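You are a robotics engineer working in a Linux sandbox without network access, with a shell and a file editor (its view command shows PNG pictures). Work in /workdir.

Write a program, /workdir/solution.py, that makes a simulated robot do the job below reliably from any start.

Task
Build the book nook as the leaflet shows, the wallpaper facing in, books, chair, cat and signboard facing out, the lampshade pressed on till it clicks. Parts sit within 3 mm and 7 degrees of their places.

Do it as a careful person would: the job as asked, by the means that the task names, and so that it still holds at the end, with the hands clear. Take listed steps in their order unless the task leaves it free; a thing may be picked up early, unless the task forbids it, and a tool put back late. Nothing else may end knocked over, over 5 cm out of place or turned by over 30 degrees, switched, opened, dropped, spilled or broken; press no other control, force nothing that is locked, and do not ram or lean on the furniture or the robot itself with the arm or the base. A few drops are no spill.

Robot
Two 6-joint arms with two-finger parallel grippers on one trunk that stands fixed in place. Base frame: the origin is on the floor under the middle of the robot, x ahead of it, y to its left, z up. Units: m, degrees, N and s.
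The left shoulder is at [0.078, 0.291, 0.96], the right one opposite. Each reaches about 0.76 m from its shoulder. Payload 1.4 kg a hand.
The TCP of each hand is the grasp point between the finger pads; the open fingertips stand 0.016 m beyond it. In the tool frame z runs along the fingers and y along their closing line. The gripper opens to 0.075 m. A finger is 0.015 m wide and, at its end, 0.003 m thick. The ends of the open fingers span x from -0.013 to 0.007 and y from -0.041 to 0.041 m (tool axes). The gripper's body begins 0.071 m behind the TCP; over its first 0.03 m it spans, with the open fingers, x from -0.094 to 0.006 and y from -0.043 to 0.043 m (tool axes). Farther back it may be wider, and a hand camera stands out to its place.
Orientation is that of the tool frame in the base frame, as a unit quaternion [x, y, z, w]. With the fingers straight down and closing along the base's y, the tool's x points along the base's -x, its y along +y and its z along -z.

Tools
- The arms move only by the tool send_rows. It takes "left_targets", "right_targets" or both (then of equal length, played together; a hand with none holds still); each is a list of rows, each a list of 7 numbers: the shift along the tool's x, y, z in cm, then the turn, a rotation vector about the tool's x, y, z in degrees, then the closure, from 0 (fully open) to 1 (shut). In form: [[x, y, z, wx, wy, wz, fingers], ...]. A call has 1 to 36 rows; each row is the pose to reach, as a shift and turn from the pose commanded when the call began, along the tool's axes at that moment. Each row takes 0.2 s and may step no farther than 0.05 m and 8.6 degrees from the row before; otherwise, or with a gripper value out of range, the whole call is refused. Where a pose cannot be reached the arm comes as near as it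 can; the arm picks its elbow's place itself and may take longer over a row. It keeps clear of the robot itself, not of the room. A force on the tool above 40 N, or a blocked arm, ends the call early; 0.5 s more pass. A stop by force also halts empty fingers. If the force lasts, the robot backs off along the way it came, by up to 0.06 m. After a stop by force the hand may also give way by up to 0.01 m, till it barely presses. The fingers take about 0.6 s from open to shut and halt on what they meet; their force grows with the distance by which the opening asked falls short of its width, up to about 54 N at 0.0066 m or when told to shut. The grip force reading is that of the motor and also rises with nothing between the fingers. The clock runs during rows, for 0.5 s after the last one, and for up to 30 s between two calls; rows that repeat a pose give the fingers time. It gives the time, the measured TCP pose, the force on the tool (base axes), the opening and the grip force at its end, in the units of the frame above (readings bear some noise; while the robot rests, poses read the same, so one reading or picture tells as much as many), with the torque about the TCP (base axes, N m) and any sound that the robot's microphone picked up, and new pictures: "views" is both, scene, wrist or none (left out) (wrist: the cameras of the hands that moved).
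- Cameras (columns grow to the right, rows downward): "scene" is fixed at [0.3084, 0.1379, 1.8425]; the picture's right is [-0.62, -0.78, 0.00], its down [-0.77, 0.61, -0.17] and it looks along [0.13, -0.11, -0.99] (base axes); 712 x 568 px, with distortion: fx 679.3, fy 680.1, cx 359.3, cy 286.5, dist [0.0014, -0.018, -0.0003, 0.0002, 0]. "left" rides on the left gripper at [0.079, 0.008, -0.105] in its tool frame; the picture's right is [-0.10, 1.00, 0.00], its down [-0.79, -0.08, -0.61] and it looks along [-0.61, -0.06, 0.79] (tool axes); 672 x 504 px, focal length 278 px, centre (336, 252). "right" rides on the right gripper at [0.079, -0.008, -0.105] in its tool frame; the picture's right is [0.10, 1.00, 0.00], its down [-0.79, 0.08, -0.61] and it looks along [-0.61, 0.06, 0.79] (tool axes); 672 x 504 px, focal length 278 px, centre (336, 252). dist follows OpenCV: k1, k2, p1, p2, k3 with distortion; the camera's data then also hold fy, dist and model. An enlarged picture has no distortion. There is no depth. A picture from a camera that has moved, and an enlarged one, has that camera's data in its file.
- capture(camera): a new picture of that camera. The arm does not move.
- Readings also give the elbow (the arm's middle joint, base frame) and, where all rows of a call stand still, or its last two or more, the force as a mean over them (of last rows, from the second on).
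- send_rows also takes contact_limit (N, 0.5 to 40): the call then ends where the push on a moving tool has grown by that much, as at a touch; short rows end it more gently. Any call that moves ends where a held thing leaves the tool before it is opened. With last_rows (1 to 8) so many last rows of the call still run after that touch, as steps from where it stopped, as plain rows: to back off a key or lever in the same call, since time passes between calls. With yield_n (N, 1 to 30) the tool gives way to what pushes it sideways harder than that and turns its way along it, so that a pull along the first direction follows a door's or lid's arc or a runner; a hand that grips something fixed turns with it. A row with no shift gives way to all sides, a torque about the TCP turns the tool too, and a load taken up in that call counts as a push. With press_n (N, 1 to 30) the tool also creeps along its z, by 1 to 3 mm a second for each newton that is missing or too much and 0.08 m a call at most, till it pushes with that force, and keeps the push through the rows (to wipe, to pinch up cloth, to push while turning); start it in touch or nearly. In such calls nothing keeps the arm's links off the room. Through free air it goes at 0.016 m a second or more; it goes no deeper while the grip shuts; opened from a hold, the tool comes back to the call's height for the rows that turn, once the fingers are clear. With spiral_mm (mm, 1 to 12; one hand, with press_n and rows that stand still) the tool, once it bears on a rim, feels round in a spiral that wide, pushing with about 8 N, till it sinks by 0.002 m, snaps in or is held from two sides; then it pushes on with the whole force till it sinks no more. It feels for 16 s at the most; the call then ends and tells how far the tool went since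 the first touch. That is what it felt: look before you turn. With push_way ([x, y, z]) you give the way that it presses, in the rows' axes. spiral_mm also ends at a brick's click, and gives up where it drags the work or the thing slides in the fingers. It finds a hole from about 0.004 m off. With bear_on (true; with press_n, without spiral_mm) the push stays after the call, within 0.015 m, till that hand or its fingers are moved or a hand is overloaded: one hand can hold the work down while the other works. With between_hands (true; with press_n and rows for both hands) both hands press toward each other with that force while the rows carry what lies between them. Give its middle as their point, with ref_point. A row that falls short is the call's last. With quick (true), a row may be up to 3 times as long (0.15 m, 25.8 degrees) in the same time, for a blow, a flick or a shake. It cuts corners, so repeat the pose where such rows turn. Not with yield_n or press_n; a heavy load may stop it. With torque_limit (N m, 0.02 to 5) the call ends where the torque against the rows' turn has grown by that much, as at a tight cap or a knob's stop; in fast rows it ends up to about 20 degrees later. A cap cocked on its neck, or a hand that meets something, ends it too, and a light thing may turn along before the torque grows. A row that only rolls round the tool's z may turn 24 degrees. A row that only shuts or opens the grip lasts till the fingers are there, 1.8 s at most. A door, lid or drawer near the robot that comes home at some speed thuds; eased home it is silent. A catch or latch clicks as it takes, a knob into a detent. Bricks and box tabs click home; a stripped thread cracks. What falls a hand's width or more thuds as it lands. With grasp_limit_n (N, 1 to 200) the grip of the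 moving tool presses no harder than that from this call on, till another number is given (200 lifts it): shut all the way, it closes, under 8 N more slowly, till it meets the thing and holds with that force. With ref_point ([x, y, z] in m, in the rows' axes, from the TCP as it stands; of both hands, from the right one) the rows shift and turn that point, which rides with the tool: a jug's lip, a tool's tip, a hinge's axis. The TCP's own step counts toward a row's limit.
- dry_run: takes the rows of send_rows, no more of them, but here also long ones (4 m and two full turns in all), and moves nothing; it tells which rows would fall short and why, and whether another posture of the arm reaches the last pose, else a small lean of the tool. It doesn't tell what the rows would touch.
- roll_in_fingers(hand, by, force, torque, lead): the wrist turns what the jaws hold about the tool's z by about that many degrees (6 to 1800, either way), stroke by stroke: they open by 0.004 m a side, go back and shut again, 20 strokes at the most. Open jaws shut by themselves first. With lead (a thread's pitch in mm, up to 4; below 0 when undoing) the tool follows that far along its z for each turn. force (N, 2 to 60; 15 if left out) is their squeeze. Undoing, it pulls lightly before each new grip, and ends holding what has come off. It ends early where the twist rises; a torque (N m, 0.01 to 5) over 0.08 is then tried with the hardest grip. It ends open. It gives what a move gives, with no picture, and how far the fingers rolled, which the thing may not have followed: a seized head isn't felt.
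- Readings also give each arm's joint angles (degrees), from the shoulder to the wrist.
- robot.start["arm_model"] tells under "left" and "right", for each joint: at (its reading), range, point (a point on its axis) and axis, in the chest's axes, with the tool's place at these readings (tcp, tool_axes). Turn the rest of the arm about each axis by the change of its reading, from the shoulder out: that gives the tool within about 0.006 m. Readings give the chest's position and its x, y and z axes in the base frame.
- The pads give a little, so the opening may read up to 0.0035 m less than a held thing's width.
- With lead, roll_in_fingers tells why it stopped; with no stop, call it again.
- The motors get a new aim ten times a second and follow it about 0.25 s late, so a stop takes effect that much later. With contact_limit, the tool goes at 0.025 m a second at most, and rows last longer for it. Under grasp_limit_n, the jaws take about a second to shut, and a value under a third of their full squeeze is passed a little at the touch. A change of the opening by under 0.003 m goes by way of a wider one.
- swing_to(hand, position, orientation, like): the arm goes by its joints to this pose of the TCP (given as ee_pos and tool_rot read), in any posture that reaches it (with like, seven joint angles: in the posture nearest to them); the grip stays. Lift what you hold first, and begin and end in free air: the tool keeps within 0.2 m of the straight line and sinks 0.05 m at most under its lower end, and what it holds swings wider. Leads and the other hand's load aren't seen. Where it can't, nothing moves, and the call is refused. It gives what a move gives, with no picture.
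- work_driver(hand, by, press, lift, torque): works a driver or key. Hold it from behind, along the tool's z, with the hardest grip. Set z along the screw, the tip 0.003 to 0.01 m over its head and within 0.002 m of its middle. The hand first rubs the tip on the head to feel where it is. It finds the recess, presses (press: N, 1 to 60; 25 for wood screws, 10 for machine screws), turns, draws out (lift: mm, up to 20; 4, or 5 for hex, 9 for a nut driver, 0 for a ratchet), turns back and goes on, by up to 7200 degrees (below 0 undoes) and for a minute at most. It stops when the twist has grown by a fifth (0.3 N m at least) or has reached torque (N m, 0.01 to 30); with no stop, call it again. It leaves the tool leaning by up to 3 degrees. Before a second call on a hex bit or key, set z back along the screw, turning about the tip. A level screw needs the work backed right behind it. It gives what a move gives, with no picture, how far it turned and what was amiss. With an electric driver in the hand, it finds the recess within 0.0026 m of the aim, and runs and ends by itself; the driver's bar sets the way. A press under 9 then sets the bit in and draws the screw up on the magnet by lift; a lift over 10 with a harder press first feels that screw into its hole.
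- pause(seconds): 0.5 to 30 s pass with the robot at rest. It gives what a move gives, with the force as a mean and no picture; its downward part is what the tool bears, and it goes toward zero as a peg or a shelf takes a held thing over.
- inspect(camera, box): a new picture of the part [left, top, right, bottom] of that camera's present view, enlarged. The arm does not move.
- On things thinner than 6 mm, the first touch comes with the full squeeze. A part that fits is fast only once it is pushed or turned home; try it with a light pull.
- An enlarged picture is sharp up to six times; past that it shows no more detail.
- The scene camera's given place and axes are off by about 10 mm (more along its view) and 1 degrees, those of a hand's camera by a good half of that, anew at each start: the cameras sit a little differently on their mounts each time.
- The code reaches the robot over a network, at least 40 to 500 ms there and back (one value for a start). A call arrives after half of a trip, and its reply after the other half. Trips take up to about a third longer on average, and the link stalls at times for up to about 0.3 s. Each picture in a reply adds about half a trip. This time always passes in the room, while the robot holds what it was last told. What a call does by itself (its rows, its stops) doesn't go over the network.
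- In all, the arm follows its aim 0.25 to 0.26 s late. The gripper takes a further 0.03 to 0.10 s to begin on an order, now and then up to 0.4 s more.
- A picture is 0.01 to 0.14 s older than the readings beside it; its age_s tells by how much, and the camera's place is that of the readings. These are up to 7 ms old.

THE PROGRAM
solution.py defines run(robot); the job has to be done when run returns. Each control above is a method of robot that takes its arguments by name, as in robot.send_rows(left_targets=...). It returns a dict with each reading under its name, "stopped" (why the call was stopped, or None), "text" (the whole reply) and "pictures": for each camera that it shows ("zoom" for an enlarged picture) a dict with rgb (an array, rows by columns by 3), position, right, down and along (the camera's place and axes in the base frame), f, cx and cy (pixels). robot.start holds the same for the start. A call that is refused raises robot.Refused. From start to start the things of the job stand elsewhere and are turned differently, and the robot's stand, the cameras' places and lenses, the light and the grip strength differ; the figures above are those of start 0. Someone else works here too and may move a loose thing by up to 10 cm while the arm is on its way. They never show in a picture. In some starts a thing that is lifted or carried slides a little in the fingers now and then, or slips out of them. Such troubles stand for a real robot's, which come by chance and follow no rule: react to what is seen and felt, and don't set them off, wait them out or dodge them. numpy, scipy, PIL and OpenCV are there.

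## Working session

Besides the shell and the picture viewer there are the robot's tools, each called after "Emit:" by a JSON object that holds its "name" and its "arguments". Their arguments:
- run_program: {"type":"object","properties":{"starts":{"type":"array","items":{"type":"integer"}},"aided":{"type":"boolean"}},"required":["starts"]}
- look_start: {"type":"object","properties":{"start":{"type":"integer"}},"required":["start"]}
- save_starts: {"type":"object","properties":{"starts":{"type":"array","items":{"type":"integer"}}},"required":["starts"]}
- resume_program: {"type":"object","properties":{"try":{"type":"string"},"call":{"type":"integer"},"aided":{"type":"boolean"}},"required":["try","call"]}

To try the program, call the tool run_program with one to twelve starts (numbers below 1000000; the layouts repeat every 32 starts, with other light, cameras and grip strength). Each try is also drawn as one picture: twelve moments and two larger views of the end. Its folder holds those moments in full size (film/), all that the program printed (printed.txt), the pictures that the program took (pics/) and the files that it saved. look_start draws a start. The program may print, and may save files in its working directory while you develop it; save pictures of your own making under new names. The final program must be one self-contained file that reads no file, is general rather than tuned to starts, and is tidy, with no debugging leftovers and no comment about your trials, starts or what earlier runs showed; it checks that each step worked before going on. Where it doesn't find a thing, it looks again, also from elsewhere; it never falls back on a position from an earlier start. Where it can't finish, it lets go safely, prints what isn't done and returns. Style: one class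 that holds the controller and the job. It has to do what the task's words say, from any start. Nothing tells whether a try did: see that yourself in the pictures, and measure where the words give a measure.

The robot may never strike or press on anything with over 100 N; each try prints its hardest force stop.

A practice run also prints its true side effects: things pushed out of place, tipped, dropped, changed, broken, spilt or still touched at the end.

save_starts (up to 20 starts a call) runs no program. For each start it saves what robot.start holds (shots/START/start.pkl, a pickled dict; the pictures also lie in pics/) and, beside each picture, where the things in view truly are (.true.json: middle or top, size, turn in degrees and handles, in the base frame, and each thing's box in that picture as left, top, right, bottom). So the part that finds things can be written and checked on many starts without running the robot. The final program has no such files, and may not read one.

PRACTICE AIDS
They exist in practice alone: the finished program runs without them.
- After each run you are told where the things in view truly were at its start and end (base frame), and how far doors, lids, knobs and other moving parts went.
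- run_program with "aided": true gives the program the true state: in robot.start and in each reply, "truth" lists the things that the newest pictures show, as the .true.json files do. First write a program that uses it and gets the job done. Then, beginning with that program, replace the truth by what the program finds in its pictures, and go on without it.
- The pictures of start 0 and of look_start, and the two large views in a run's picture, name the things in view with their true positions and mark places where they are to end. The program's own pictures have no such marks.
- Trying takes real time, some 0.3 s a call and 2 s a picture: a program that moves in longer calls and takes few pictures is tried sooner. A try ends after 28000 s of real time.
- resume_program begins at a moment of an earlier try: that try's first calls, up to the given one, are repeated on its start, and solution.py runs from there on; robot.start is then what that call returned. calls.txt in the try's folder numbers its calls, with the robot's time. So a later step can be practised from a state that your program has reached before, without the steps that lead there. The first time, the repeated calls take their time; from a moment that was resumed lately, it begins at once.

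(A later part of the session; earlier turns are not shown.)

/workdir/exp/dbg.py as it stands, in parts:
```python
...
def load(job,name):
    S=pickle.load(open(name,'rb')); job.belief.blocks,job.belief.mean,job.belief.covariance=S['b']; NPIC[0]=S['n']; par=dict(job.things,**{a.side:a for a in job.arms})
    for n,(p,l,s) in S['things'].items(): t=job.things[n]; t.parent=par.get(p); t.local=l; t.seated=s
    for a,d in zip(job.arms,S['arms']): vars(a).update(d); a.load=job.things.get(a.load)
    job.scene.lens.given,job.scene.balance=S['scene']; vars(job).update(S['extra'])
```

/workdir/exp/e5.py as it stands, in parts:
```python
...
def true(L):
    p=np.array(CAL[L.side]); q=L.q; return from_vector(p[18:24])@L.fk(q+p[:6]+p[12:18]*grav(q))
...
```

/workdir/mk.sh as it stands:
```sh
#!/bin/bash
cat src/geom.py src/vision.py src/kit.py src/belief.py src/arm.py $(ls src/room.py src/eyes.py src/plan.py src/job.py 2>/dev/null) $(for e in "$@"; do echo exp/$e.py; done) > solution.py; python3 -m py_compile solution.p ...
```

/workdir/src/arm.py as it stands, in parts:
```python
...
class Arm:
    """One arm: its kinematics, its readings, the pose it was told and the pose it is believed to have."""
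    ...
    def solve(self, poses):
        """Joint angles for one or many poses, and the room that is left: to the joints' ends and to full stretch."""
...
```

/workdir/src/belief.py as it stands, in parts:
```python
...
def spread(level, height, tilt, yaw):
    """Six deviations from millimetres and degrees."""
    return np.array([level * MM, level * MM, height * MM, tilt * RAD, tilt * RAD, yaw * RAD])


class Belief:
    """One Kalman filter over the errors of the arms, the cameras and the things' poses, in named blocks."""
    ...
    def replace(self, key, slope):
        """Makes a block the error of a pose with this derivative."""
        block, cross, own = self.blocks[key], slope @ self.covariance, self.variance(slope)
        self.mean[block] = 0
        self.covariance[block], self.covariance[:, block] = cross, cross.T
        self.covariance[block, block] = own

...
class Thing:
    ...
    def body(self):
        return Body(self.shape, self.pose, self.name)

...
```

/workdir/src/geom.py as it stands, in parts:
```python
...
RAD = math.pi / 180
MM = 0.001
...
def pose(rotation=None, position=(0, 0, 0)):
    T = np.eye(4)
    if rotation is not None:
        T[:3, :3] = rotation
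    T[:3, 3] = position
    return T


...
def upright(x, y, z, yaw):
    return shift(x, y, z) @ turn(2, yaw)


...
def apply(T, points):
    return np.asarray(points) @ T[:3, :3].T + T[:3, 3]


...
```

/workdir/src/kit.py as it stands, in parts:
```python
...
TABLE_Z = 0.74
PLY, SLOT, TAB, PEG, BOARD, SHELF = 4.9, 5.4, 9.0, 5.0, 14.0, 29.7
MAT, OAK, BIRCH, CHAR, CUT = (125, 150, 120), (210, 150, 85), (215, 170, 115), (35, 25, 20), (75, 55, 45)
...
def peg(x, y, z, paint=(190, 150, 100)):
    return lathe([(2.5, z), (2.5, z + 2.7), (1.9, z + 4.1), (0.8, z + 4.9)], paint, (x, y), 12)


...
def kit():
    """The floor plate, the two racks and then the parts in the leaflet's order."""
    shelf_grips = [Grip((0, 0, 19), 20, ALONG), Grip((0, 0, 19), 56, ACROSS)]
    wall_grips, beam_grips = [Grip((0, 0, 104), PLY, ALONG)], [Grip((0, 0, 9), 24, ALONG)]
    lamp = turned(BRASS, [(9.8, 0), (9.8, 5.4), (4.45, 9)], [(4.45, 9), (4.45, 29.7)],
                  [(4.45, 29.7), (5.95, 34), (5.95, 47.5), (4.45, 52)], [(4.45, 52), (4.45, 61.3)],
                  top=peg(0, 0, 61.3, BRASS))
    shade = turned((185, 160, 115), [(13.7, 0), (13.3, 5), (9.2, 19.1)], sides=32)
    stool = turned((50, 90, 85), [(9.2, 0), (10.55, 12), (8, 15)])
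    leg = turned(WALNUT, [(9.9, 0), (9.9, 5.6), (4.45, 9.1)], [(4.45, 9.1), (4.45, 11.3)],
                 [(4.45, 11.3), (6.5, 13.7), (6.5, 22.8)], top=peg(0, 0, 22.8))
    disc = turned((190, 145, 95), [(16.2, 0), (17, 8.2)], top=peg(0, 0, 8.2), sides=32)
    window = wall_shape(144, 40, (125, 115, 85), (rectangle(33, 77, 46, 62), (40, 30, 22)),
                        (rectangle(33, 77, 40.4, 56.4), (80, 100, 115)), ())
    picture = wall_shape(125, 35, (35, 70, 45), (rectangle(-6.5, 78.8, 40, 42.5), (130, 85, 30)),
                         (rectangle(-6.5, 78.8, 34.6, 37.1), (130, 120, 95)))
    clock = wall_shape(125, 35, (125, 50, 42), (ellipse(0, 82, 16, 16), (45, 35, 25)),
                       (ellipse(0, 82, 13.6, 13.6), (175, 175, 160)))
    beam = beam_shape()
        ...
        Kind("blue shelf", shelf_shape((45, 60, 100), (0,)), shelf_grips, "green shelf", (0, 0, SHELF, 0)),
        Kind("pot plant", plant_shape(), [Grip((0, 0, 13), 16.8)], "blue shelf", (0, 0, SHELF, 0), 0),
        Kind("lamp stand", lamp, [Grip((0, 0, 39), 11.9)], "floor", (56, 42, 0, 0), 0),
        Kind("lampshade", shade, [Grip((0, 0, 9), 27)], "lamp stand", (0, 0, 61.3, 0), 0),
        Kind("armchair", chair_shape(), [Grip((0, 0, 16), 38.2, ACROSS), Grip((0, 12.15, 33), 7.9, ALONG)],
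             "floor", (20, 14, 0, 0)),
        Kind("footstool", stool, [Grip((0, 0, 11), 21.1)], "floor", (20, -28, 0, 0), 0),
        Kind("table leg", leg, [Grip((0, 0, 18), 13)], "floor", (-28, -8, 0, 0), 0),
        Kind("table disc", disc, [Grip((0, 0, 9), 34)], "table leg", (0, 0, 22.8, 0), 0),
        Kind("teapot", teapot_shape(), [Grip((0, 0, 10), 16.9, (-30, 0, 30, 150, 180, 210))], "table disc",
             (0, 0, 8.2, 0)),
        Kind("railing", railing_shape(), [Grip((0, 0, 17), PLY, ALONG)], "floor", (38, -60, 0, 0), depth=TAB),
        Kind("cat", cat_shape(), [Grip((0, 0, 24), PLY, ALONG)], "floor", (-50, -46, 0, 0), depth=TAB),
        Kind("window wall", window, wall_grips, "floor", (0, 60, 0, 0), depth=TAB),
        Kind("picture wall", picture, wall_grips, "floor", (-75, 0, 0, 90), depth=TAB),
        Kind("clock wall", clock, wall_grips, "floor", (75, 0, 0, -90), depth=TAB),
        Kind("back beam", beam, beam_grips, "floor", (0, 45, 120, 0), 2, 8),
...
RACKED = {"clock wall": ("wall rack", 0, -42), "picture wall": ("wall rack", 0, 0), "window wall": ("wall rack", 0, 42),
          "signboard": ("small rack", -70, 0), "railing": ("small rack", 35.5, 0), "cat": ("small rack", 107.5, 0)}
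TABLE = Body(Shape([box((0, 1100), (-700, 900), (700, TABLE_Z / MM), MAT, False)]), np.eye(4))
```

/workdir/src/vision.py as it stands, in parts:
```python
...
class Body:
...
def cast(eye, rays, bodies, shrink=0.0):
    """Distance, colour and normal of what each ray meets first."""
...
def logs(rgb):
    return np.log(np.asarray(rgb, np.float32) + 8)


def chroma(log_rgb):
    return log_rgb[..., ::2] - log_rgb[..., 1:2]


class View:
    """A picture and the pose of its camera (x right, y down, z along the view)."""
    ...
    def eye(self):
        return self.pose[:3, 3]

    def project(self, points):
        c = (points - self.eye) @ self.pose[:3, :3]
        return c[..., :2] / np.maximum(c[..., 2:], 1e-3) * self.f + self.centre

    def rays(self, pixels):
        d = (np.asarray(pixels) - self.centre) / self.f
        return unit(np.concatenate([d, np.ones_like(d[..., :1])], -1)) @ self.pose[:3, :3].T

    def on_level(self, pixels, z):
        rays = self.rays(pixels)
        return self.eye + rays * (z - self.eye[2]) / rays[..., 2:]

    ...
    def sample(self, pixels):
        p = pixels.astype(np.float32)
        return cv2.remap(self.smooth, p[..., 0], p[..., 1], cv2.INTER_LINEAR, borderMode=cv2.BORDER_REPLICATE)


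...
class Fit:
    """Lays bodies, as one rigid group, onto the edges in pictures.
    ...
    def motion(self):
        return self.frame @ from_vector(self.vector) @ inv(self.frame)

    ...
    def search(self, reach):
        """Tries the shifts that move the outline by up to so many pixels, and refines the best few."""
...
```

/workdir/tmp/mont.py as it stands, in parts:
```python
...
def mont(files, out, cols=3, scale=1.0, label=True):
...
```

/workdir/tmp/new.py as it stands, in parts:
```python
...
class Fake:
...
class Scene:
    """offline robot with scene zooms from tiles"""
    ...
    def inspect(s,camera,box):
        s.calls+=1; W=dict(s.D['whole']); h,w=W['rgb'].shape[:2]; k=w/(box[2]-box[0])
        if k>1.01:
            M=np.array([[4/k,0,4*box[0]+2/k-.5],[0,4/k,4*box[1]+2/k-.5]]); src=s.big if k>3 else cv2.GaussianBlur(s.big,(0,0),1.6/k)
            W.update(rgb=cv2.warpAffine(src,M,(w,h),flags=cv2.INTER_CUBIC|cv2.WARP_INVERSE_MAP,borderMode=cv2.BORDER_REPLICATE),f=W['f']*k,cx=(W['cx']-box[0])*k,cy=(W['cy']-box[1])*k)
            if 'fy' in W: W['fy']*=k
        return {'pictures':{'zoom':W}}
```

View /workdir/tmp/a.png

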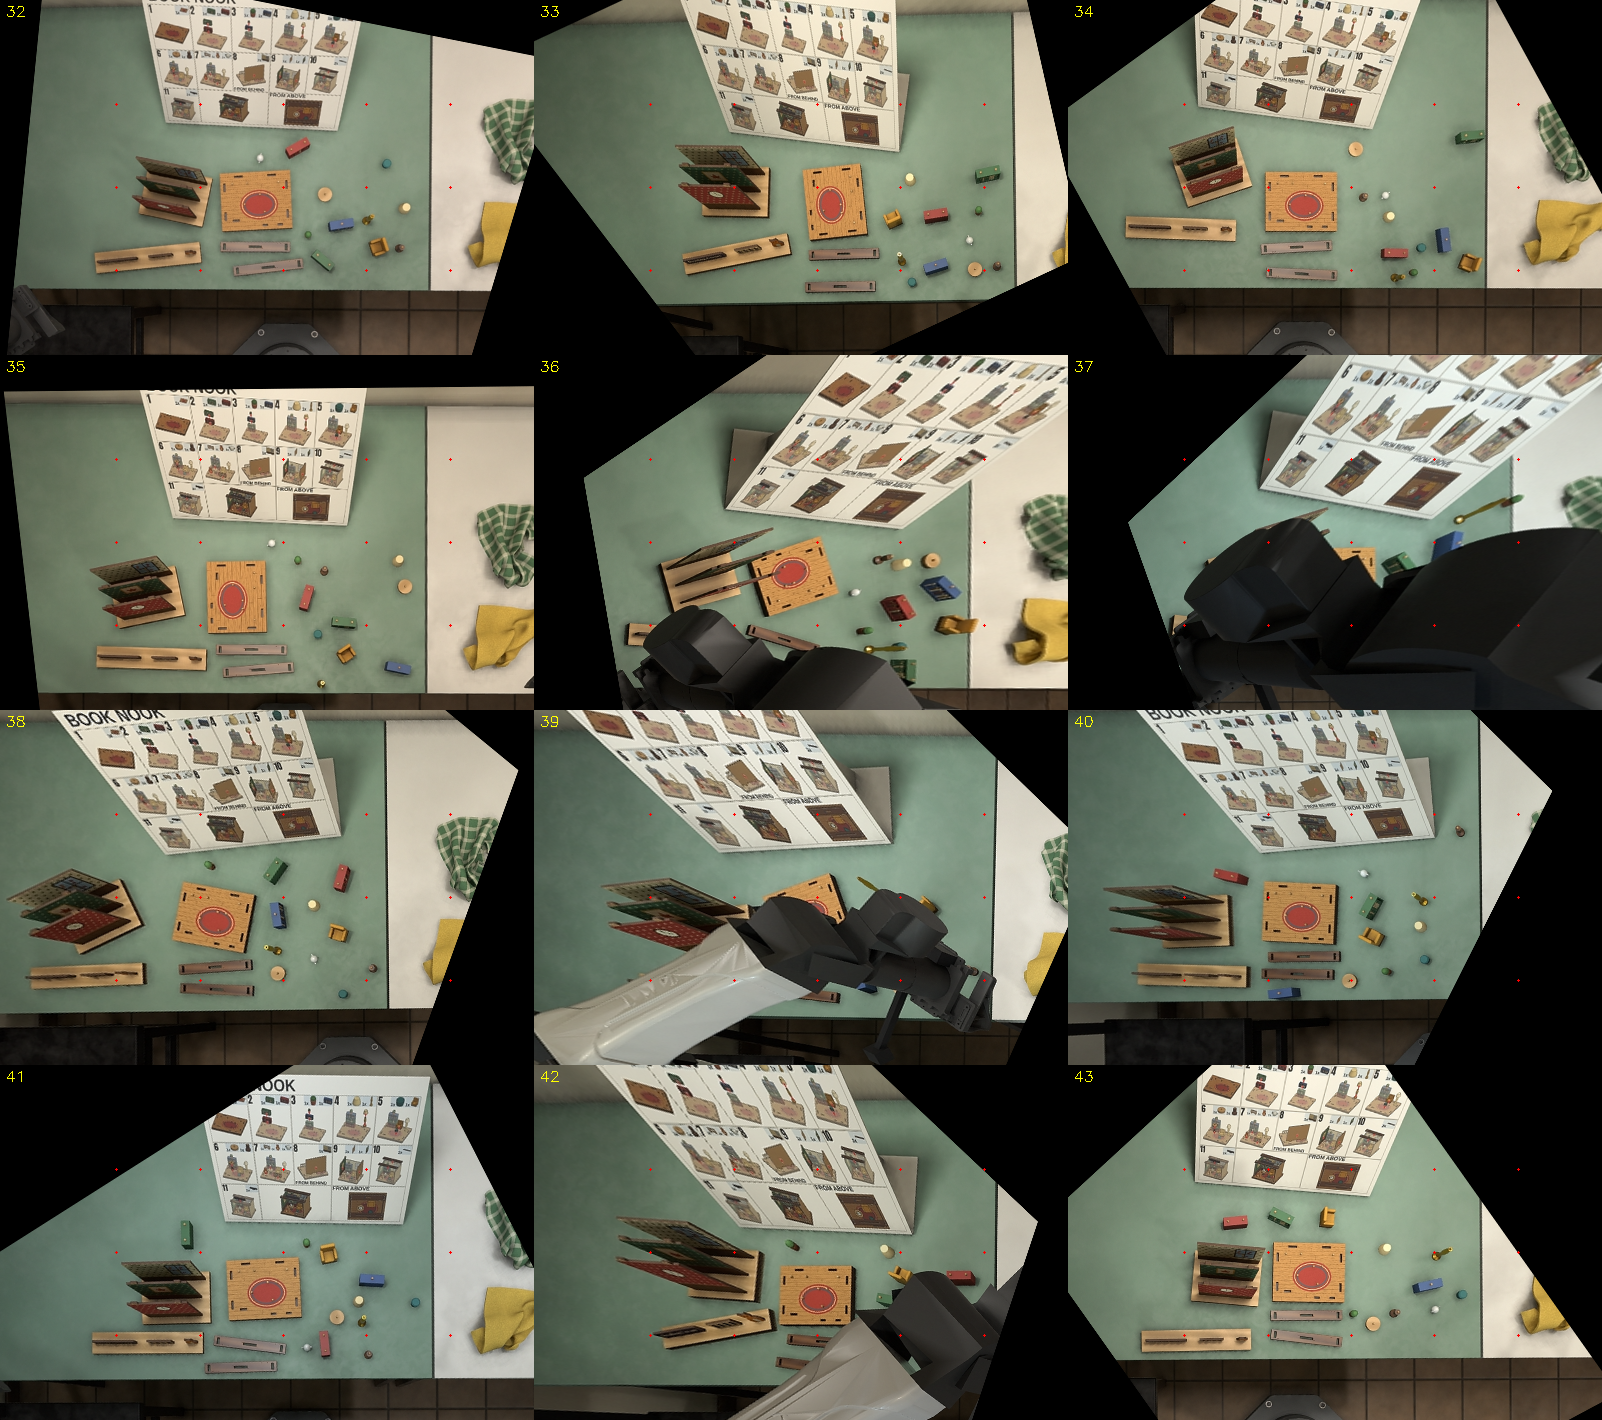

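```bash
cd /workdir; cat > tmp/t2.py <<'E'
exec(open('/workdir/tmp/new.py').read())
for n in list(range(12))+list(range(32,44)):
    st=Fake(n).start if n<12 else Scene(n).start
    p=st['pictures']['scene']; v=View(p)
    print(n,p['position'],round(p['f']),p['rgb'].shape[:2],'aim',v.on_level(v.centre,.74)[:2],'L',st['left_ee_pos'],'R',st['right_ee_pos'])
a=Arm(Fake(0),'left',Belief()); print(a.limits/RAD); a=Arm(Fake(0),'right',Belief()); print(a.limits/RAD)
E
python3 tmp/t2.py
```

```text
0 [0.31 0.14 1.84] 679 (568, 712) aim [0.46 0.02] L [0.289, 0.1673, 1.0231] R [0.2829, -0.4351, 0.9897]
1 [ 0.28 -0.17  1.8 ] 508 (568, 712) aim [ 0.45 -0.07] L [0.2656, 0.0643, 0.985] R [0.2476, -0.4802, 1.0147]
2 [0.3  0.16 1.83] 608 (568, 712) aim [ 0.47 -0.02] L [0.3303, 0.218, 0.9963] R [0.2787, -0.4349, 0.9563]
3 [0.2  0.17 1.77] 647 (568, 712) aim [0.4 0. ] L [0.3389, 0.204, 0.9596] R [0.2862, -0.425, 0.9578]
4 [0.12 0.34 2.11] 763 (568, 712) aim [ 0.41 -0.02] L [0.3091, 0.1258, 0.9601] R [0.3434, -0.498, 0.9581]
5 [ 0.19 -0.03  1.8 ] 700 (568, 712) aim [ 0.5  -0.01] L [0.3143, 0.109, 0.9592] R [0.2623, -0.4656, 0.9562]
6 [0.1  0.26 2.16] 763 (568, 712) aim [0.51 0.02] L [0.3152, 0.2361, 0.9577] R [0.2919, -0.4151, 0.9555]
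7 [-0.01 -0.67  1.91] 763 (568, 712) aim [0.46 0.05] L [0.2538, 0.0963, 1.0166] R [0.3032, -0.1379, 1.0039]
8 [0.12 0.23 2.14] 763 (568, 712) aim [ 0.54 -0.06] L [0.3149, 0.2367, 1.0104] R [0.2873, -0.426, 0.958]
9 [0.2  0.27 1.76] 581 (568, 712) aim [ 0.36 -0.02] L [0.3543, 0.1759, 0.9585] R [0.2746, -0.4449, 0.9932]
10 [0.23 0.08 1.77] 704 (568, 712) aim [0.45 0.  ] L [0.3045, 0.1367, 0.9592] R [0.2664, -0.4556, 0.9997]
11 [0.34 0.42 1.7 ] 633 (568, 712) aim [0.47 0.15] L [0.2925, 0.2659, 0.9577] R [0.3212, -0.0873, 0.9591]
32 [0.33 0.09 1.79] 657 (568, 712) aim [0.52 0.05] L [0.2995, 0.1473, 0.9981] R [0.3222, -0.0898, 0.9589]
33 [ 0.15 -0.28  1.75] 744 (568, 712) aim [ 0.62 -0.06] L [0.2665, 0.0614, 1.0108] R [0.3047, -0.5451, 0.9602]
34 [0.33 0.23 1.83] 603 (568, 712) aim [0.45 0.02] L [0.3199, 0.2324, 0.9583] R [0.2823, -0.4368, 1.0145]
35 [ 0.22 -0.04  1.79] 599 (568, 712) aim [ 0.4  -0.03] L [0.3288, 0.219, 0.9596] R [0.2865, -0.4252, 0.9575]
36 [0.3  0.75 1.44] 586 (568, 712) aim [0.43 0.03] L [0.2861, 0.1759, 0.9918] R [0.3156, -0.1119, 0.96]
37 [0.2  0.75 1.35] 662 (568, 712) aim [ 0.47 -0.01] L [0.3156, 0.1096, 0.9589] R [0.2616, -0.4649, 0.999]
38 [ 0.36 -0.38  1.68] 505 (568, 712) aim [0.55 0.14] L [0.3357, 0.2876, 0.9582] R [0.3231, -0.0792, 0.9593]
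39 [ 0.07 -0.98  1.63] 763 (568, 712) aim [0.52 0.04] L [0.3185, 0.0953, 0.9597] R [0.3105, -0.1189, 0.9917]
40 [ 0.33 -0.51  1.66] 680 (568, 712) aim [0.66 0.15] L [0.3238, 0.2256, 1.0068] R [0.2854, -0.4247, 0.9569]
41 [ 0.22 -0.09  1.8 ] 608 (568, 712) aim [0.37 0.  ] L [0.3539, 0.1757, 0.959] R [0.2758, -0.4462, 1.0067]
42 [ 0.18 -0.63  1.46] 556 (568, 712) aim [0.42 0.09] L [0.3475, 0.1895, 0.9589] R [0.3728, -0.1887, 0.959]
43 [0.32 0.36 1.78] 684 (568, 712) aim [0.47 0.14] L [0.335, 0.2066, 0.9587] R [0.2938, -0.41, 0.9557]
[[-173.  -88.    2.  -88.  -88. -118.]
 [ 148.  118.  175.   88.   88.  118.]]
[[-148.  -88.    2.  -88.  -88. -118.]
 [ 173.  118.  175.   88.   88.  118.]]
```

```bash
cd /workdir; cat > tmp/t2.py <<'E'
exec(open('/workdir/tmp/new.py').read())
ims=[(255*(Scene(n).start['pictures']['scene']['rgb'][:,:,::-1]/255)**.7).astype(np.uint8) for n in (36,37,38,42)]+[(255*(Fake(n).start['pictures']['scene']['rgb'][:,:,::-1]/255)**.7).astype(np.uint8) for n in (1,7)]
mont(ims,'/workdir/tmp/a.png',3,.75)
E
python3 tmp/t2.py
```

```text
(no output)
```

View /workdir/tmp/a.png

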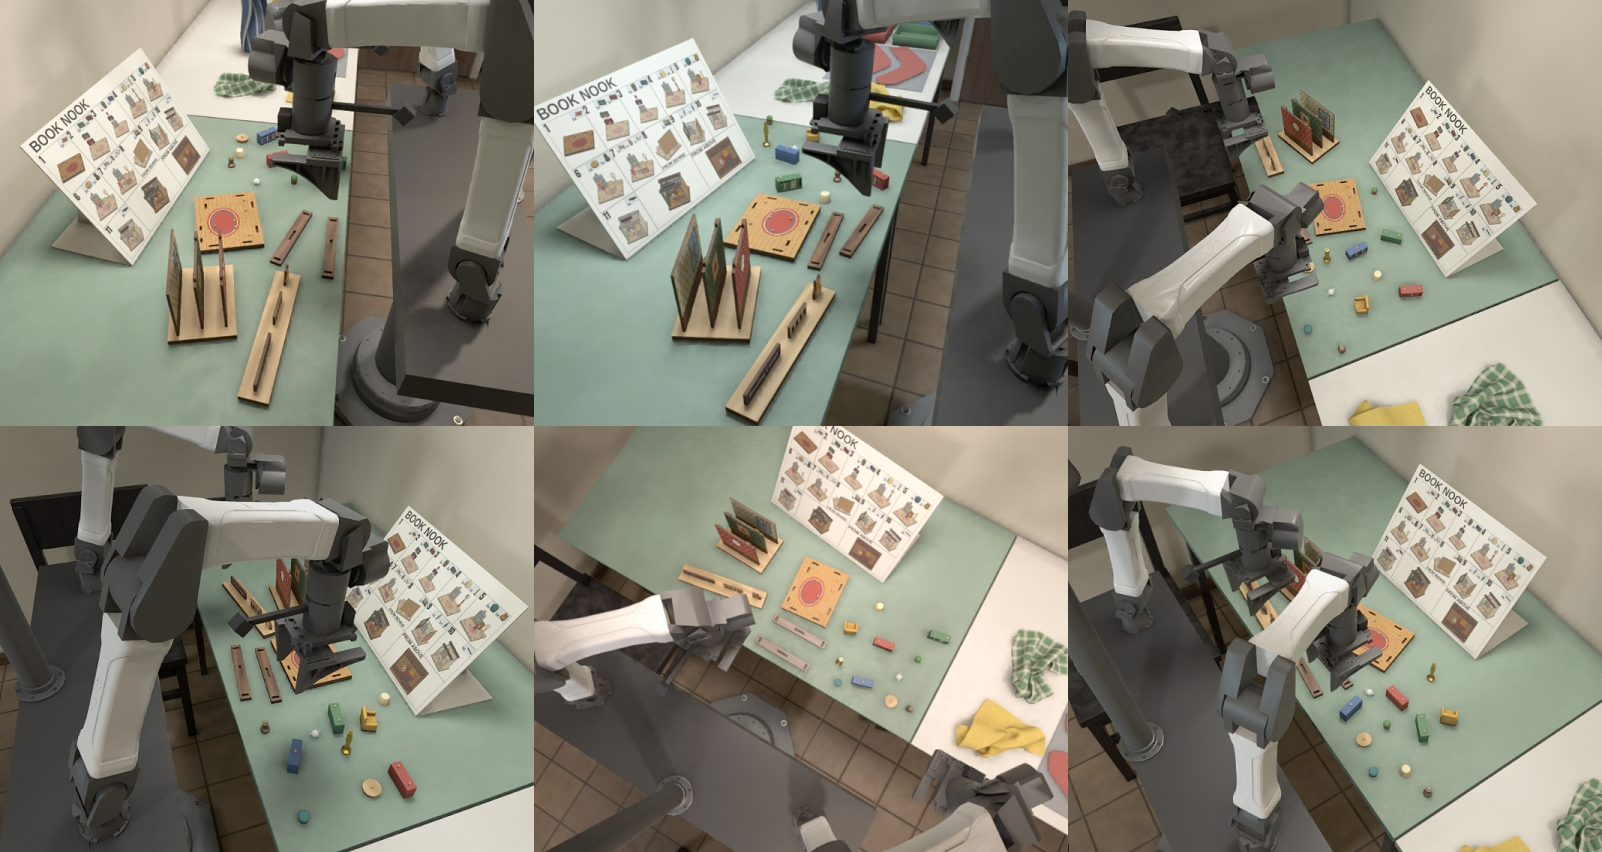

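```bash
cd /workdir/runs/011_start5; python3 - <<'E'
import cv2,sys
sys.path.insert(0,'/workdir/tmp'); from mont import mont
ims=[cv2.imread(f'p0{n}.jpg')[60:420,180:500] for n in (29,30,33)]+[cv2.resize(cv2.imread(f'p0{n}.jpg')[150:330,256:416],None,fx=2,fy=2) for n in (35,49)]
mont(ims,'/workdir/tmp/a.png',5)
E
cat /workdir/tmp/b1.py | head -60
```

```text
exec(open('tmp/lib.py').read()); exec(open('exp/par.py').read())
import inspect
defaults=lambda f,**k:dict({n:p.default for n,p in inspect.signature(f).parameters.items() if p.default is not p.empty},**k)
V=pickle.load(open('tmp/V.pkl','rb'))
def observe(name,shape,args=(),z=.74,starts=(10,5),sd=(4,4,2),others=[TABLE],at=None,yawsd=2,pick=None):
    obs=[]
    for s,k,pic,cam,c,yaw in V:
        if k==name and s in starts:
            view=View(pic,cam); T=upright(c[0],c[1],z,yaw*RAD) if at is None else at[s]
            f=Fit([Body(shape,T)],[(view,[])],T,[sd[0]*MM,sd[1]*MM,sd[2]*MM,.003,.003,yawsd*RAD]).search(int(min(110,.012*view.f[0]/np.linalg.norm(c-view.eye))))
            T=f.motion@T
            if f.support>.3: obs.append(dict(view=view,pose=T,frame=T,spread=[.0015]*3+[.004,.004,yawsd*RAD],args=args))
    return obs
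def show(obs,n=3):
    out=[]
    for o in obs[:n]:
        im=overlay(o['view'],[o['body']]); u=o['view'].project(apply(o['body'].pose,o['body'].shape.corners)); c=(u.min(0)+u.max(0))/2; r=max(u.max(0)-u.min(0))*.5
        if r<170: im=overlay(o['view'],[o['body']],k=2); c=c*2; r*=2
        out.append(cv2.resize(cv2.getRectSubPix(im,(int(2*r),int(2*r)),tuple(map(float,c)))[::-1,::-1],(380,380),interpolation=cv2.INTER_AREA))
    return out
if __name__=='__main__':
    ims=[]
    for name,f in [('pot plant',plant),('footstool',stool),('table leg',leg),('table disc',disc),('shade',shade),('lamp stand',lamp),('teapot',teapot),('armchair',chair)]:
        obs=observe(name,f(),yawsd=2 if f in(teapot,chair) else .01); print(name,end=': '); bundle(f,defaults(f),obs); ims+=show(obs,6 if f is chair else 2)
    mont(ims,'tmp/a.png',5)
```

View /workdir/tmp/a.png

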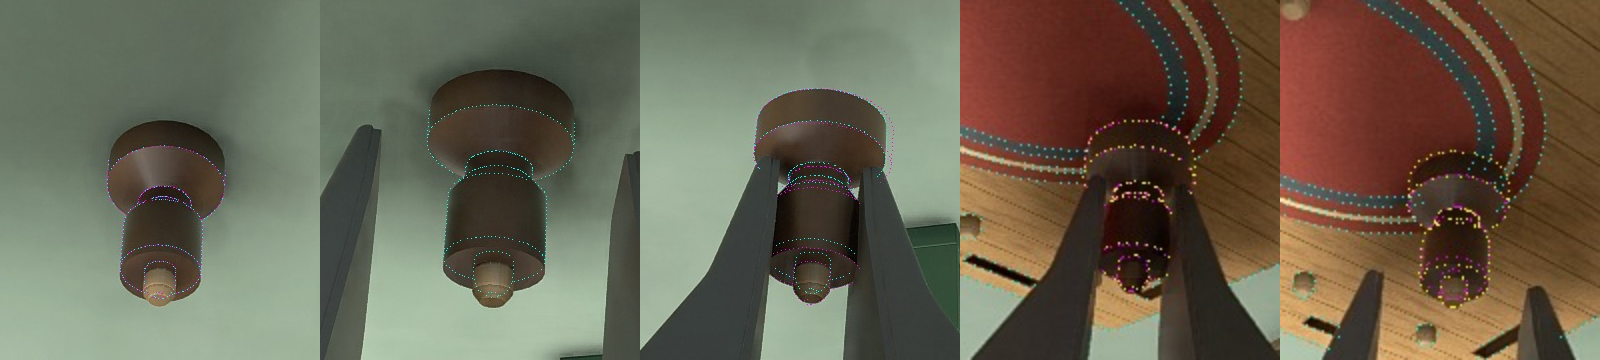

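```bash
cd /workdir; python3 - <<'E'
import json,glob,collections,pickle
S=collections.defaultdict(collections.Counter)
for f in glob.glob('shots/*/pics/*.true.json')+glob.glob('runs/*/pics/*.true.json'):
    for t in json.load(open(f))['things']:
        S[t['name']][(tuple(t['size']),tuple(t.get('foot_top_z',())),t['centre'][2])]+=1
for k,v in S.items(): print(k,v.most_common(2))
E
cat tmp/lib.py | tail -42; cat exp/par.py | head -30
```

```text
model floor [(((0.17, 0.14, 0.02), (0.74, 0.759), 0.75), 36)]
model bookshelf [(((0.056, 0.02, 0.034), (0.74, 0.774), 0.757), 108)]
model armchair [(((0.038, 0.032, 0.042), (0.74, 0.782), 0.761), 36)]
model pot plant [(((0.018, 0.018, 0.024), (0.74, 0.764), 0.752), 36)]
model lamp stand [(((0.02, 0.02, 0.066), (0.74, 0.806), 0.773), 36)]
model footstool [(((0.021, 0.021, 0.015), (0.74, 0.755), 0.747), 36)]
model table leg [(((0.02, 0.02, 0.028), (0.74, 0.768), 0.754), 36)]
model table disc [(((0.034, 0.034, 0.013), (0.74, 0.753), 0.747), 36)]
model teapot [(((0.017, 0.017, 0.016), (0.74, 0.756), 0.748), 36)]
model window wall [(((0.144, 0.005, 0.129), (0.745, 0.874), 0.809), 36)]
model picture wall [(((0.125, 0.005, 0.137), (0.745, 0.882), 0.813), 36)]
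model clock wall [(((0.125, 0.005, 0.137), (0.745, 0.882), 0.813), 36)]
model signboard [(((0.096, 0.005, 0.035), (0.745, 0.78), 0.762), 36)]
model railing [(((0.056, 0.005, 0.035), (0.745, 0.78), 0.762), 36)]
    """obs: dicts view, pose, spread (6, about frame), frame, others, args"""
    names=[n for n in (free or P)]; P=dict(P); P0=dict(P); n=len(names)
    for o in obs: o['v']=np.zeros(6)
    for reach,sigma in iters:
        H=np.eye(n)/sd**2; g=-np.array([P[k]-P0[k] for k in names])/sd**2; back=[]; cache={}
        for o in obs:
            key=o.get('args',())
            if key not in cache: cache[key]=(build(*key,**P),[build(*key,**dict(P,**{k:P[k]+.03})).edges for k in names])
            shape,alt=cache[key]; view=o['view']
            M=o['frame']@from_vector(o['v'])@inv(o['frame']); T=M@o['pose']; o['body']=Body(shape,T)
            pts,px,ac,col=visible_edges(view,[o['body']],o.get('others',[]),900)
            if len(pts)<20: back.append(None); continue
            off,w=edge_candidates(view,px,ac,col,reach)
            c=(pts-view.eye)@view.pose[:3,:3]; G=ac*view.f/c[:,2:]; G=np.c_[G,-(G*c[:,:2]).sum(1)/c[:,2]]@view.pose[:3,:3].T
            J=np.c_[G,np.cross(pts-(M@o['frame'])[:3,3],G)]@np.kron(np.eye(2),o['frame'][:3,:3])
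            L=apply(inv(T),pts); K=np.array([(np.clip((nearest_on(e,L)-L)/.03,-.004,.004)@T[:3,:3].T*G).sum(1) for e in alt]).T
            m=w*np.exp(-.5*(off/sigma)**2); tot=m.sum(1)+.08; W=m.sum(1)/tot*.3/sigma**2; r=(m*off).sum(1)/tot*.3/sigma**2
            o['sup']=np.minimum(m.max(1)/.25,1).mean()
            pr=np.diag(1/np.array(o['spread'])**2); A=J.T@(J*W[:,None])+pr; B=J.T@(K*W[:,None]); a=J.T@r-pr@o['v']; Ai=np.linalg.inv(A)
            H+=K.T@(K*W[:,None])-B.T@Ai@B; g+=K.T@r-B.T@Ai@a; back.append((Ai,B,a))
        d=np.linalg.solve(H,g)
        for k,x in zip(names,d): P[k]+=x
        for o,b in zip(obs,back):
            if b: o['v']=o['v']+b[0]@(b[2]-b[1]@d)
    s=np.sqrt(np.diag(np.linalg.inv(H)))
    print(', '.join(f'{k}={P[k]:.2f}'+('?' if e>.3 else '') for k,e in zip(names,s)),' sup',np.array([o.get('sup',0) for o in obs]))
    return P
def rectify(view,T,xs,ys,S=6,axes=(0,2),level=0,step=10,gam=.7):
    X,Y=np.meshgrid(np.arange(*xs,1/S),np.arange(ys[1],ys[0],-1/S)); P=np.full((*X.shape,3),float(level)); P[...,axes[0]]=X; P[...,axes[1]]=Y
    u=view.project(apply(T,P*MM)).astype(np.float32); im=cv2.remap(view.rgb[:,:,::-1],u[...,0],u[...,1],cv2.INTER_CUBIC); im=(255*(im/255)**gam).astype(np.uint8); g=im.copy()
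    for x in range(-200,200,step):
        if xs[0]<=x<xs[1]: cv2.line(g,(int((x-xs[0])*S),0),(int((x-xs[0])*S),3000),(255,0,0),1); cv2.putText(g,str(x),(int((x-xs[0])*S)+1,10),0,.35,(0,0,255))
        if ys[0]<x<=ys[1]: cv2.line(g,(0,int((ys[1]-x)*S)),(3000,int((ys[1]-x)*S)),(255,0,0),1); cv2.putText(g,str(x),(0,int((ys[1]-x)*S)-1),0,.35,(0,0,255))
    return cv2.addWeighted(im,.4,g,.6,0)
def load_views():
    out=[]
    for s in (10,5):
        D=pickle.load(open(f'/workdir/runs/006_start{s}/D.pkl','rb')); cal={a:kcal(s,a) for a in KIN}
        for k,side,T,cmd,z in D['views']:
            X=inv(T)@View(z).given; q=KIN[side].ik(T); qc=KIN[side].ik(cmd)
            if q is not None: out.append((s,k,z,kcam(side,cal[side],q,qc,X),D['P'][k][0],D['truth'].get(k,{}).get('yaw',0)))
    return out
PLY, CUT = (150, 115, 70), (75, 55, 45)
BRASS, WALNUT, MAPLE, CREAM, CHINA, TEAL, CLAY, LEAF, OCHRE = ((125, 100, 25), (80, 55, 42), (190, 145, 95), (185, 160, 115), (175, 172, 165), (50, 90, 85), (105, 60, 38), (80, 120, 60), (160, 110, 35))
def peg(x, y, z, top=5.5, r=2.5, c=1.8, rt=1.4, paint=PEG):
    return lathe([(r, z), (r, z + top - c), (rt, z + top)], paint, (x, y), 16)
def floor_shape(cx=6.9, cy=-10.2, a=46, b=36, r1=4.1, r2=5.9, r3=9.5, r4=12.5, thick=14,sw=5.3,sl=.8,top=5.5,r=2.5,c=1.8,rt=1.4,**kw):
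    RUG = [(0, (185, 70, 58)), (r1, (245, 220, 160)), (r2, (185, 70, 58)), (r3, (85, 105, 105)), (r4, (185, 70, 58))]
    SLOTS = ([(x, 60, 20+sl, sw) for x in (-40, 40)] + [(x, y, sw, 20+sl) for x in (-75, 75) for y in (-35, 35)] + [(-50, -46, 16+sl, sw), (20, -60, 12+sl, sw), (56, -60, 12+sl, sw)])
    def paint(p, n):
        colour = np.tile(WOOD, (len(p), 1))
        for inset, ring in RUG:
            colour[np.hypot((p[:, 0] - cx) / (a - inset), (p[:, 1] - cy) / (b - inset)) < 1] = ring
        for x, y, w, h in SLOTS:
            colour[(np.abs(p[:, 0] - x) < w / 2) & (np.abs(p[:, 1] - y) < h / 2)] = CHAR
        colour[n[:, 2] < 0.5] = CHAR
        return colour
    lines = [rectangle(*slot) for slot in SLOTS] + [ellipse(cx, cy, a - inset, b - inset) for inset, _ in RUG]
    return Shape([box((-85, 85), (-70, 70), (-thick, 0), paint)] + [peg(x+kw.get(f'x{i}',0), y+kw.get(f'y{i}',0), 0,top,r,c,rt) for i,(x, y) in enumerate(PEGS)], marks(lines, 2, 0, 1))
def shelf(colour,pegs,w=28,d=10,h=28,ow=25.5,z0=7,z1=25.5,px=18,py=0,top=5.5):
    def paint(p,n):
        c=np.tile(np.array(colour,float),(len(p),1)); c[(n[:,1]<-.5)&(abs(p[:,0])<ow)&(p[:,2]>z0)&(p[:,2]<z1)]=np.nan; return c
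    return Shape([box((-w,w),(-d,d),(0,h),paint)]+[peg(x*px,py,h,top) for x in pegs],marks([rectangle(0,(z0+z1)/2,2*ow,z1-z0)],1,-d,-1))
def plant(r0=6.8,r1=8.3,z1=11,r2=7.5,z2=12,f0=6,fz0=12,f1=8.5,fz1=15.5,fz2=19,f3=6,fz3=22.5,f4=2.5,fz4=24):
    return Shape([lathe([(r0,0),(r1,z1),(r2,z2)],CLAY),lathe([(f0,fz0),(f1,fz1),(f1,fz2),(f3,fz3),(f4,fz4)],LEAF,sides=16)])
def stool(r0=9.5,r1=10.5,z1=12,r2=8,z2=15): return Shape([lathe([(r0,0),(r1,z1),(r2,z2)],TEAL)])
def leg(r0=10,r1=10,z1=5.5,r2=4.5,z2=9,z3=11,r4=6.5,z4=14,h=22,top=5.5):
    return Shape([lathe([(r0,0),(r1,z1),(r2,z2)],WALNUT),lathe([(r2,z2),(r2,z3)],WALNUT),lathe([(r2,z3),(r4,z4),(r4,h)],WALNUT),peg(0,0,h,top)])
def disc(r0=16.4,r1=17,h=8,top=5.2): return Shape([lathe([(r0,0),(r1,h)],MAPLE,sides=32),peg(0,0,h,top)])
def shade(r0=13.5,r1=13,z1=4,r2=9,h=20): return Shape([lathe([(r0,0),(r1,z1),(r2,h)],CREAM,sides=32)])
def lamp(r0=10,r1=10,z1=5.5,r2=4.5,z2=9,z3=30,r4=6,z4=35,z5=47,z6=52,h=60.5,top=5.5):
    return Shape([lathe([(r0,0),(r1,z1),(r2,z2)],BRASS),lathe([(r2,z2),(r2,z3)],BRASS),lathe([(r2,z3),(r4,z4),(r4,z5),(r2,z6)],BRASS),lathe([(r2,z6),(r2,h)],BRASS),peg(0,0,h,top,paint=BRASS)])
```

```bash
cd /workdir; python3 - <<'E'
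import re
s=open('src/kit.py').read()
s=s.replace("PLY, SLOT, TAB, PEG, BOARD, SHELF = 4.9, 5.4, 9.0, 5.0, 14.0, 29.7","PLY, SLOT, TAB, PEG, BOARD, SHELF = 4.9, 5.4, 9.0, 4.5, 15.0, 30.0")
s=s.replace("[(2.5, z), (2.5, z + 2.7), (1.9, z + 4.1), (0.8, z + 4.9)]","[(2.5, z), (2.5, z + 2.4), (1.9, z + 3.8), (0.8, z + PEG)]")
s=s.replace("(6.5, 22.8)], top=peg(0, 0, 22.8))","(6.5, 24)], top=peg(0, 0, 24))").replace("(0, 0, 22.8, 0)","(0, 0, 24, 0)")
open('src/kit.py','w').write(s)
E
cat > tmp/t3.py <<'E'
exec(open('/workdir/tmp/new.py').read()); exec(open('/workdir/tmp/lib.py').read().split('def bundle')[0].split('\n',1)[1]) if 0 else None
import collections
K={k.name:k for k in kit()}
def balance(rgb):
    l=logs(rgb[::3,::3]).reshape(-1,3); c=chroma(l); m=l[(c<-.04).all(1)&(c>-.6).all(1)]
    return logs(MAT)-np.median(m,0)
C=collections.defaultdict(list)
for n in (32,33,34,35,36,38,40,41,43):
    s=Scene(n); V=View(s.D['whole']); b=balance(V.rgb); print(n,b)
    sh=iter(['red shelf','green shelf','blue shelf']); off=np.zeros(3)
    for t in s.truth:
        name=t['name'][6:]; name=next(sh) if name=='bookshelf' else name
        T=upright(*(np.array(t['centre'])+off)[:2],.755 if name=='floor' else .754 if name in RACKED else .74,t['yaw']*RAD); body=Body(K[name].shape,T)
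        u=V.project(apply(T,body.shape.corners)); c=u.mean(0); h=max(np.ptp(u,axis=0).max()*.7+20,60)
        v=View(s.inspect('scene',[c[0]-h,c[1]-h*.8,c[0]+h,c[1]+h*.8])['pictures']['zoom'],balance=b)
        f=Fit([body],[(v,[TABLE])],T,spread(15 if name=='floor' else 8,3,.5,3)).search(70)
        body.pose=f.motion@T
        if name=='floor': off=body.pose[:3,3]-T[:3,3]
        if f.support<.5: print('  ',name,round(f.support,2),end=''); continue
        if 'wall' in name and name!='clock wall': continue
        px=np.stack(np.meshgrid(np.arange(0,712,3.),np.arange(0,568,3.)),-1).reshape(-1,2)
        d,col,nn=cast(v.eye,v.rays(px),[body],.4*MM); seen=logs(v.sample(px[None,:30000])[0]) if 0 else logs(v.rgb[px[:,1].astype(int),px[:,0].astype(int)])+b
        for c in np.unique(np.nan_to_num(col[np.isfinite(d)]),axis=0):
            m=(np.nan_to_num(col)==c).all(1)&np.isfinite(d); x=seen[m]; C[name,tuple(c.astype(int).tolist())].append(x[np.random.randint(len(x),size=min(len(x),300))])
for (name,c),x in C.items():
    x=np.concatenate(x); m=np.median(x,0); print(name,c,'->',np.round(np.exp(m)-8).astype(int),'chroma iqr/1.35',(np.percentile(chroma(x),75,0)-np.percentile(chroma(x),25,0))/1.35,'bright 10/90',np.percentile(x.mean(1)-m.mean(),[10,90]),len(x))
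E
python3 tmp/t3.py
```

```text
32 [0.1  0.16 0.11]
   floor 0.2   red shelf 0.26   green shelf 0.15   blue shelf 0.26   armchair 0.06   pot plant 0.03   lamp stand 0.03   footstool 0.07   table leg 0.03   table disc 0.03   teapot 0.0   window wall 0.5   picture wall 0.32   clock wall 0.4   signboard 0.28   railing 0.3433 [0.05 0.1  0.08]
   table disc 0.0   clock wall 0.4834 [0.03 0.09 0.06]
35 [0.04 0.11 0.1 ]
   table disc 0.036 [0.09 0.13 0.1 ]
   signboard 0.05   railing 0.138 [0.13 0.16 0.12]
   signboard 0.3740 [0.15 0.15 0.07]
41 [0.15 0.15 0.05]
43 [-0.01  0.03 -0.02]
floor (0, 0, 0) -> [34 31 21] chroma iqr/1.35 [0.12 0.09] bright 10/90 [-0.58  0.41] 1212
floor (35, 25, 20) -> [51 41 27] chroma iqr/1.35 [0.15 0.21] bright 10/90 [-0.77  0.91] 2400
floor (85, 105, 105) -> [ 97 110 103] chroma iqr/1.35 [0.23 0.02] bright 10/90 [-0.13  0.18] 1867
floor (185, 70, 58) -> [191  84  66] chroma iqr/1.35 [0.04 0.02] bright 10/90 [-0.15  0.17] 2400
floor (190, 150, 100) -> [175 140  86] chroma iqr/1.35 [0.05 0.06] bright 10/90 [-0.47  0.4 ] 455
floor (210, 150, 85) -> [212 160  89] chroma iqr/1.35 [0.02 0.03] bright 10/90 [-0.17  0.16] 2400
floor (245, 220, 160) -> [262 230 152] chroma iqr/1.35 [0.12 0.05] bright 10/90 [-0.43  0.18] 1351
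red shelf (125, 45, 40) -> [162  84  71] chroma iqr/1.35 [0.07 0.05] bright 10/90 [-0.98  0.21] 2400
red shelf (190, 150, 100) -> [182 144  90] chroma iqr/1.35 [0.05 0.05] bright 10/90 [-0.53  0.26] 341
green shelf (0, 0, 0) -> [40 55 34] chroma iqr/1.35 [0.27 0.08] bright 10/90 [-0.54  0.65] 1687
green shelf (45, 85, 50) -> [ 91 128  88] chroma iqr/1.35 [0.03 0.03] bright 10/90 [-0.81  0.26] 2400
green shelf (190, 150, 100) -> [185 156  96] chroma iqr/1.35 [0.02 0.04] bright 10/90 [-0.48  0.32] 351
blue shelf (45, 60, 100) -> [ 81 102 131] chroma iqr/1.35 [0.05 0.03] bright 10/90 [-0.85  0.2 ] 2400
blue shelf (190, 150, 100) -> [172 141  88] chroma iqr/1.35 [0.02 0.05] bright 10/90 [-0.41  0.34] 177
armchair (60, 42, 30) -> [43 33 18] chroma iqr/1.35 [0.08 0.18] bright 10/90 [-0.34  0.64] 945
armchair (160, 110, 35) -> [167 124  52] chroma iqr/1.35 [0.03 0.08] bright 10/90 [-0.71  0.35] 2400
pot plant (80, 120, 60) -> [ 82 125  66] chroma iqr/1.35 [0.03 0.03] bright 10/90 [-0.34  0.28] 1978
pot plant (105, 60, 38) -> [63 45 27] chroma iqr/1.35 [0.22 0.1 ] bright 10/90 [-0.63  0.34] 736
lamp stand (125, 100, 25) -> [90 77 25] chroma iqr/1.35 [0.13 0.34] bright 10/90 [-0.42  0.87] 2400
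footstool (50, 90, 85) -> [ 67 114 103] chroma iqr/1.35 [0.02 0.01] bright 10/90 [-0.7   0.27] 2400
table leg (80, 55, 42) -> [88 69 48] chroma iqr/1.35 [0.09 0.1 ] bright 10/90 [-0.5  0.5] 2400
table leg (190, 150, 100) -> [177 146  87] chroma iqr/1.35 [0.02 0.04] bright 10/90 [-0.33  0.23] 191
teapot (160, 158, 150) -> [202 211 187] chroma iqr/1.35 [0.02 0.02] bright 10/90 [-0.5   0.29] 2163
signboard (38, 32, 42) -> [49 38 29] chroma iqr/1.35 [0.06 0.08] bright 10/90 [-0.52  0.6 ] 1544
signboard (75, 55, 45) -> [93 75 57] chroma iqr/1.35 [0.02 0.02] bright 10/90 [-0.28  0.16] 1800
signboard (130, 110, 70) -> [55 46 35] chroma iqr/1.35 [0.06 0.07] bright 10/90 [-0.66  0.47] 286
signboard (150, 115, 70) -> [63 52 30] chroma iqr/1.35 [0.03 0.05] bright 10/90 [-0.76  0.51] 280
railing (75, 55, 45) -> [95 77 57] chroma iqr/1.35 [0.02 0.07] bright 10/90 [-0.6   0.19] 2020
railing (125, 102, 65) -> [96 77 48] chroma iqr/1.35 [0.04 0.07] bright 10/90 [-0.74  0.33] 833
railing (150, 115, 70) -> [85 67 40] chroma iqr/1.35 [0.02 0.04] bright 10/90 [-0.52  0.51] 234
table disc (190, 145, 95) -> [212 176 117] chroma iqr/1.35 [0.02 0.03] bright 10/90 [-0.39  0.22] 1800
table disc (190, 150, 100) -> [165 133  79] chroma iqr/1.35 [0.04 0.08] bright 10/90 [-0.46  0.43] 119
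clock wall (45, 35, 25) -> [75 39 26] chroma iqr/1.35 [0.32 0.15] bright 10/90 [-0.42  0.91] 269
clock wall (65, 45, 25) -> [54 37 18] chroma iqr/1.35 [0.04 0.07] bright 10/90 [-0.27  0.3 ] 1879
clock wall (75, 55, 45) -> [100  80  62] chroma iqr/1.35 [0.03 0.04] bright 10/90 [-0.6   0.19] 2100
clock wall (125, 50, 42) -> [95 41 29] chroma iqr/1.35 [0.12 0.05] bright 10/90 [-0.16  0.34] 2015
clock wall (150, 115, 70) -> [117  98  62] chroma iqr/1.35 [0.02 0.05] bright 10/90 [-0.62  0.35] 569
clock wall (175, 175, 160) -> [148 150 112] chroma iqr/1.35 [0.03 0.05] bright 10/90 [-0.86  0.1 ] 716
red shelf (0, 0, 0) -> [73 38 27] chroma iqr/1.35 [0.16 0.1 ] bright 10/90 [-0.71  0.49] 647
blue shelf (0, 0, 0) -> [45 48 51] chroma iqr/1.35 [0.23 0.32] bright 10/90 [-0.62  0.58] 600
```

```bash
cd /workdir; cat > tmp/t4.py <<'E'
exec(open('/workdir/tmp/new.py').read())
from scipy.optimize import least_squares
C={38:[(360,80),(468,203),(380,277),(301,161)],36:[(21,146),(139,48),(211,150),(133,264)],37:[(-12,120),(159,38),(222,158),(74,260)],42:[(408,80),(527,181),(419,289),(345,182)],7:[(352,38),(478,131),(408,232),(305,149)]}
views={n:View((Scene(n) if n>31 else Fake(n)).start['pictures']['scene']) for n in (36,37,38,42,7,1)}
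for n,c in C.items():
    v=views[n]; c=np.array(c)/.75
    def pts(p):
        x,y,yaw,w,h,l=p; return apply(upright(x,y,.74,yaw),[(-w/2,h*math.sin(l),h*math.cos(l)),(w/2,h*math.sin(l),h*math.cos(l)),(w/2,0,0),(-w/2,0,0)])
    r=least_squares(lambda p:(v.project(pts(p))-c).ravel(),[.7,.1,-1.57,.42,.3,.5]); print(n,np.round(r.x*[1e3,1e3,1/RAD,1e3,1e3,1/RAD]),r.cost)
# base plate
def tri(obs):
    A=np.zeros((3,3));b=np.zeros(3)
    for n,u in obs:
        v=views[n]; d=v.rays(np.array(u)/.75); M=np.eye(3)-np.outer(d,d); A+=M; b+=M@v.eye
    return np.linalg.solve(A,b)
print(tri([(36,(397,378)),(42,(160,139)),(38,(97,170))])*1e3, tri([(36,(397,378)),(42,(160,139))])*1e3, tri([(36,(388,100)),(37,(428,88))])*1e3)
for z in (.85,.87,.89,.91): print(z,views[36].on_level(np.array([(397,378),(388,100),(533,388)])/.75,z).ravel()*1e3,views[1].on_level(np.array([(310,320),(60,165)])/.75,z).ravel()*1e3)
E
python3 tmp/t4.py
```

```text
38 [731.  73. -84. 425. 297.  31.] 1.9641644882738352
36 [655.   9. -97. 422. 305.  31.] 1.599281712237301
37 [ 709.   21. -102.  434.  284.   28.] 69.09693198827225
42 [657. -40. -92. 387. 299.  26.] 14.337464437972356
7 [693.  -1. -84. 385. 315.  25.] 33.44022038121249
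[166.04 404.22 812.09] [188.58 413.72 809.9 ] [ 215.97   52.76 1071.08]
0.85 [ 176.83  435.88  850.    170.25 -353.28  850.     -6.63  418.91  850.  ] [ 256.37 -290.49  850.    277.16  462.63  850.  ]
0.87 [ 181.16  446.57  870.    174.81 -315.72  870.      3.95  430.18  870.  ] [ 256.79 -287.86  870.    277.15  449.43  870.  ]
0.89 [ 185.49  457.27  890.    179.37 -278.15  890.     14.53  441.46  890.  ] [ 257.22 -285.22  890.    277.14  436.24  890.  ]
0.91 [ 189.82  467.97  910.    183.92 -240.59  910.     25.1   452.73  910.  ] [ 257.64 -282.59  910.    277.13  423.04  910.  ]
```

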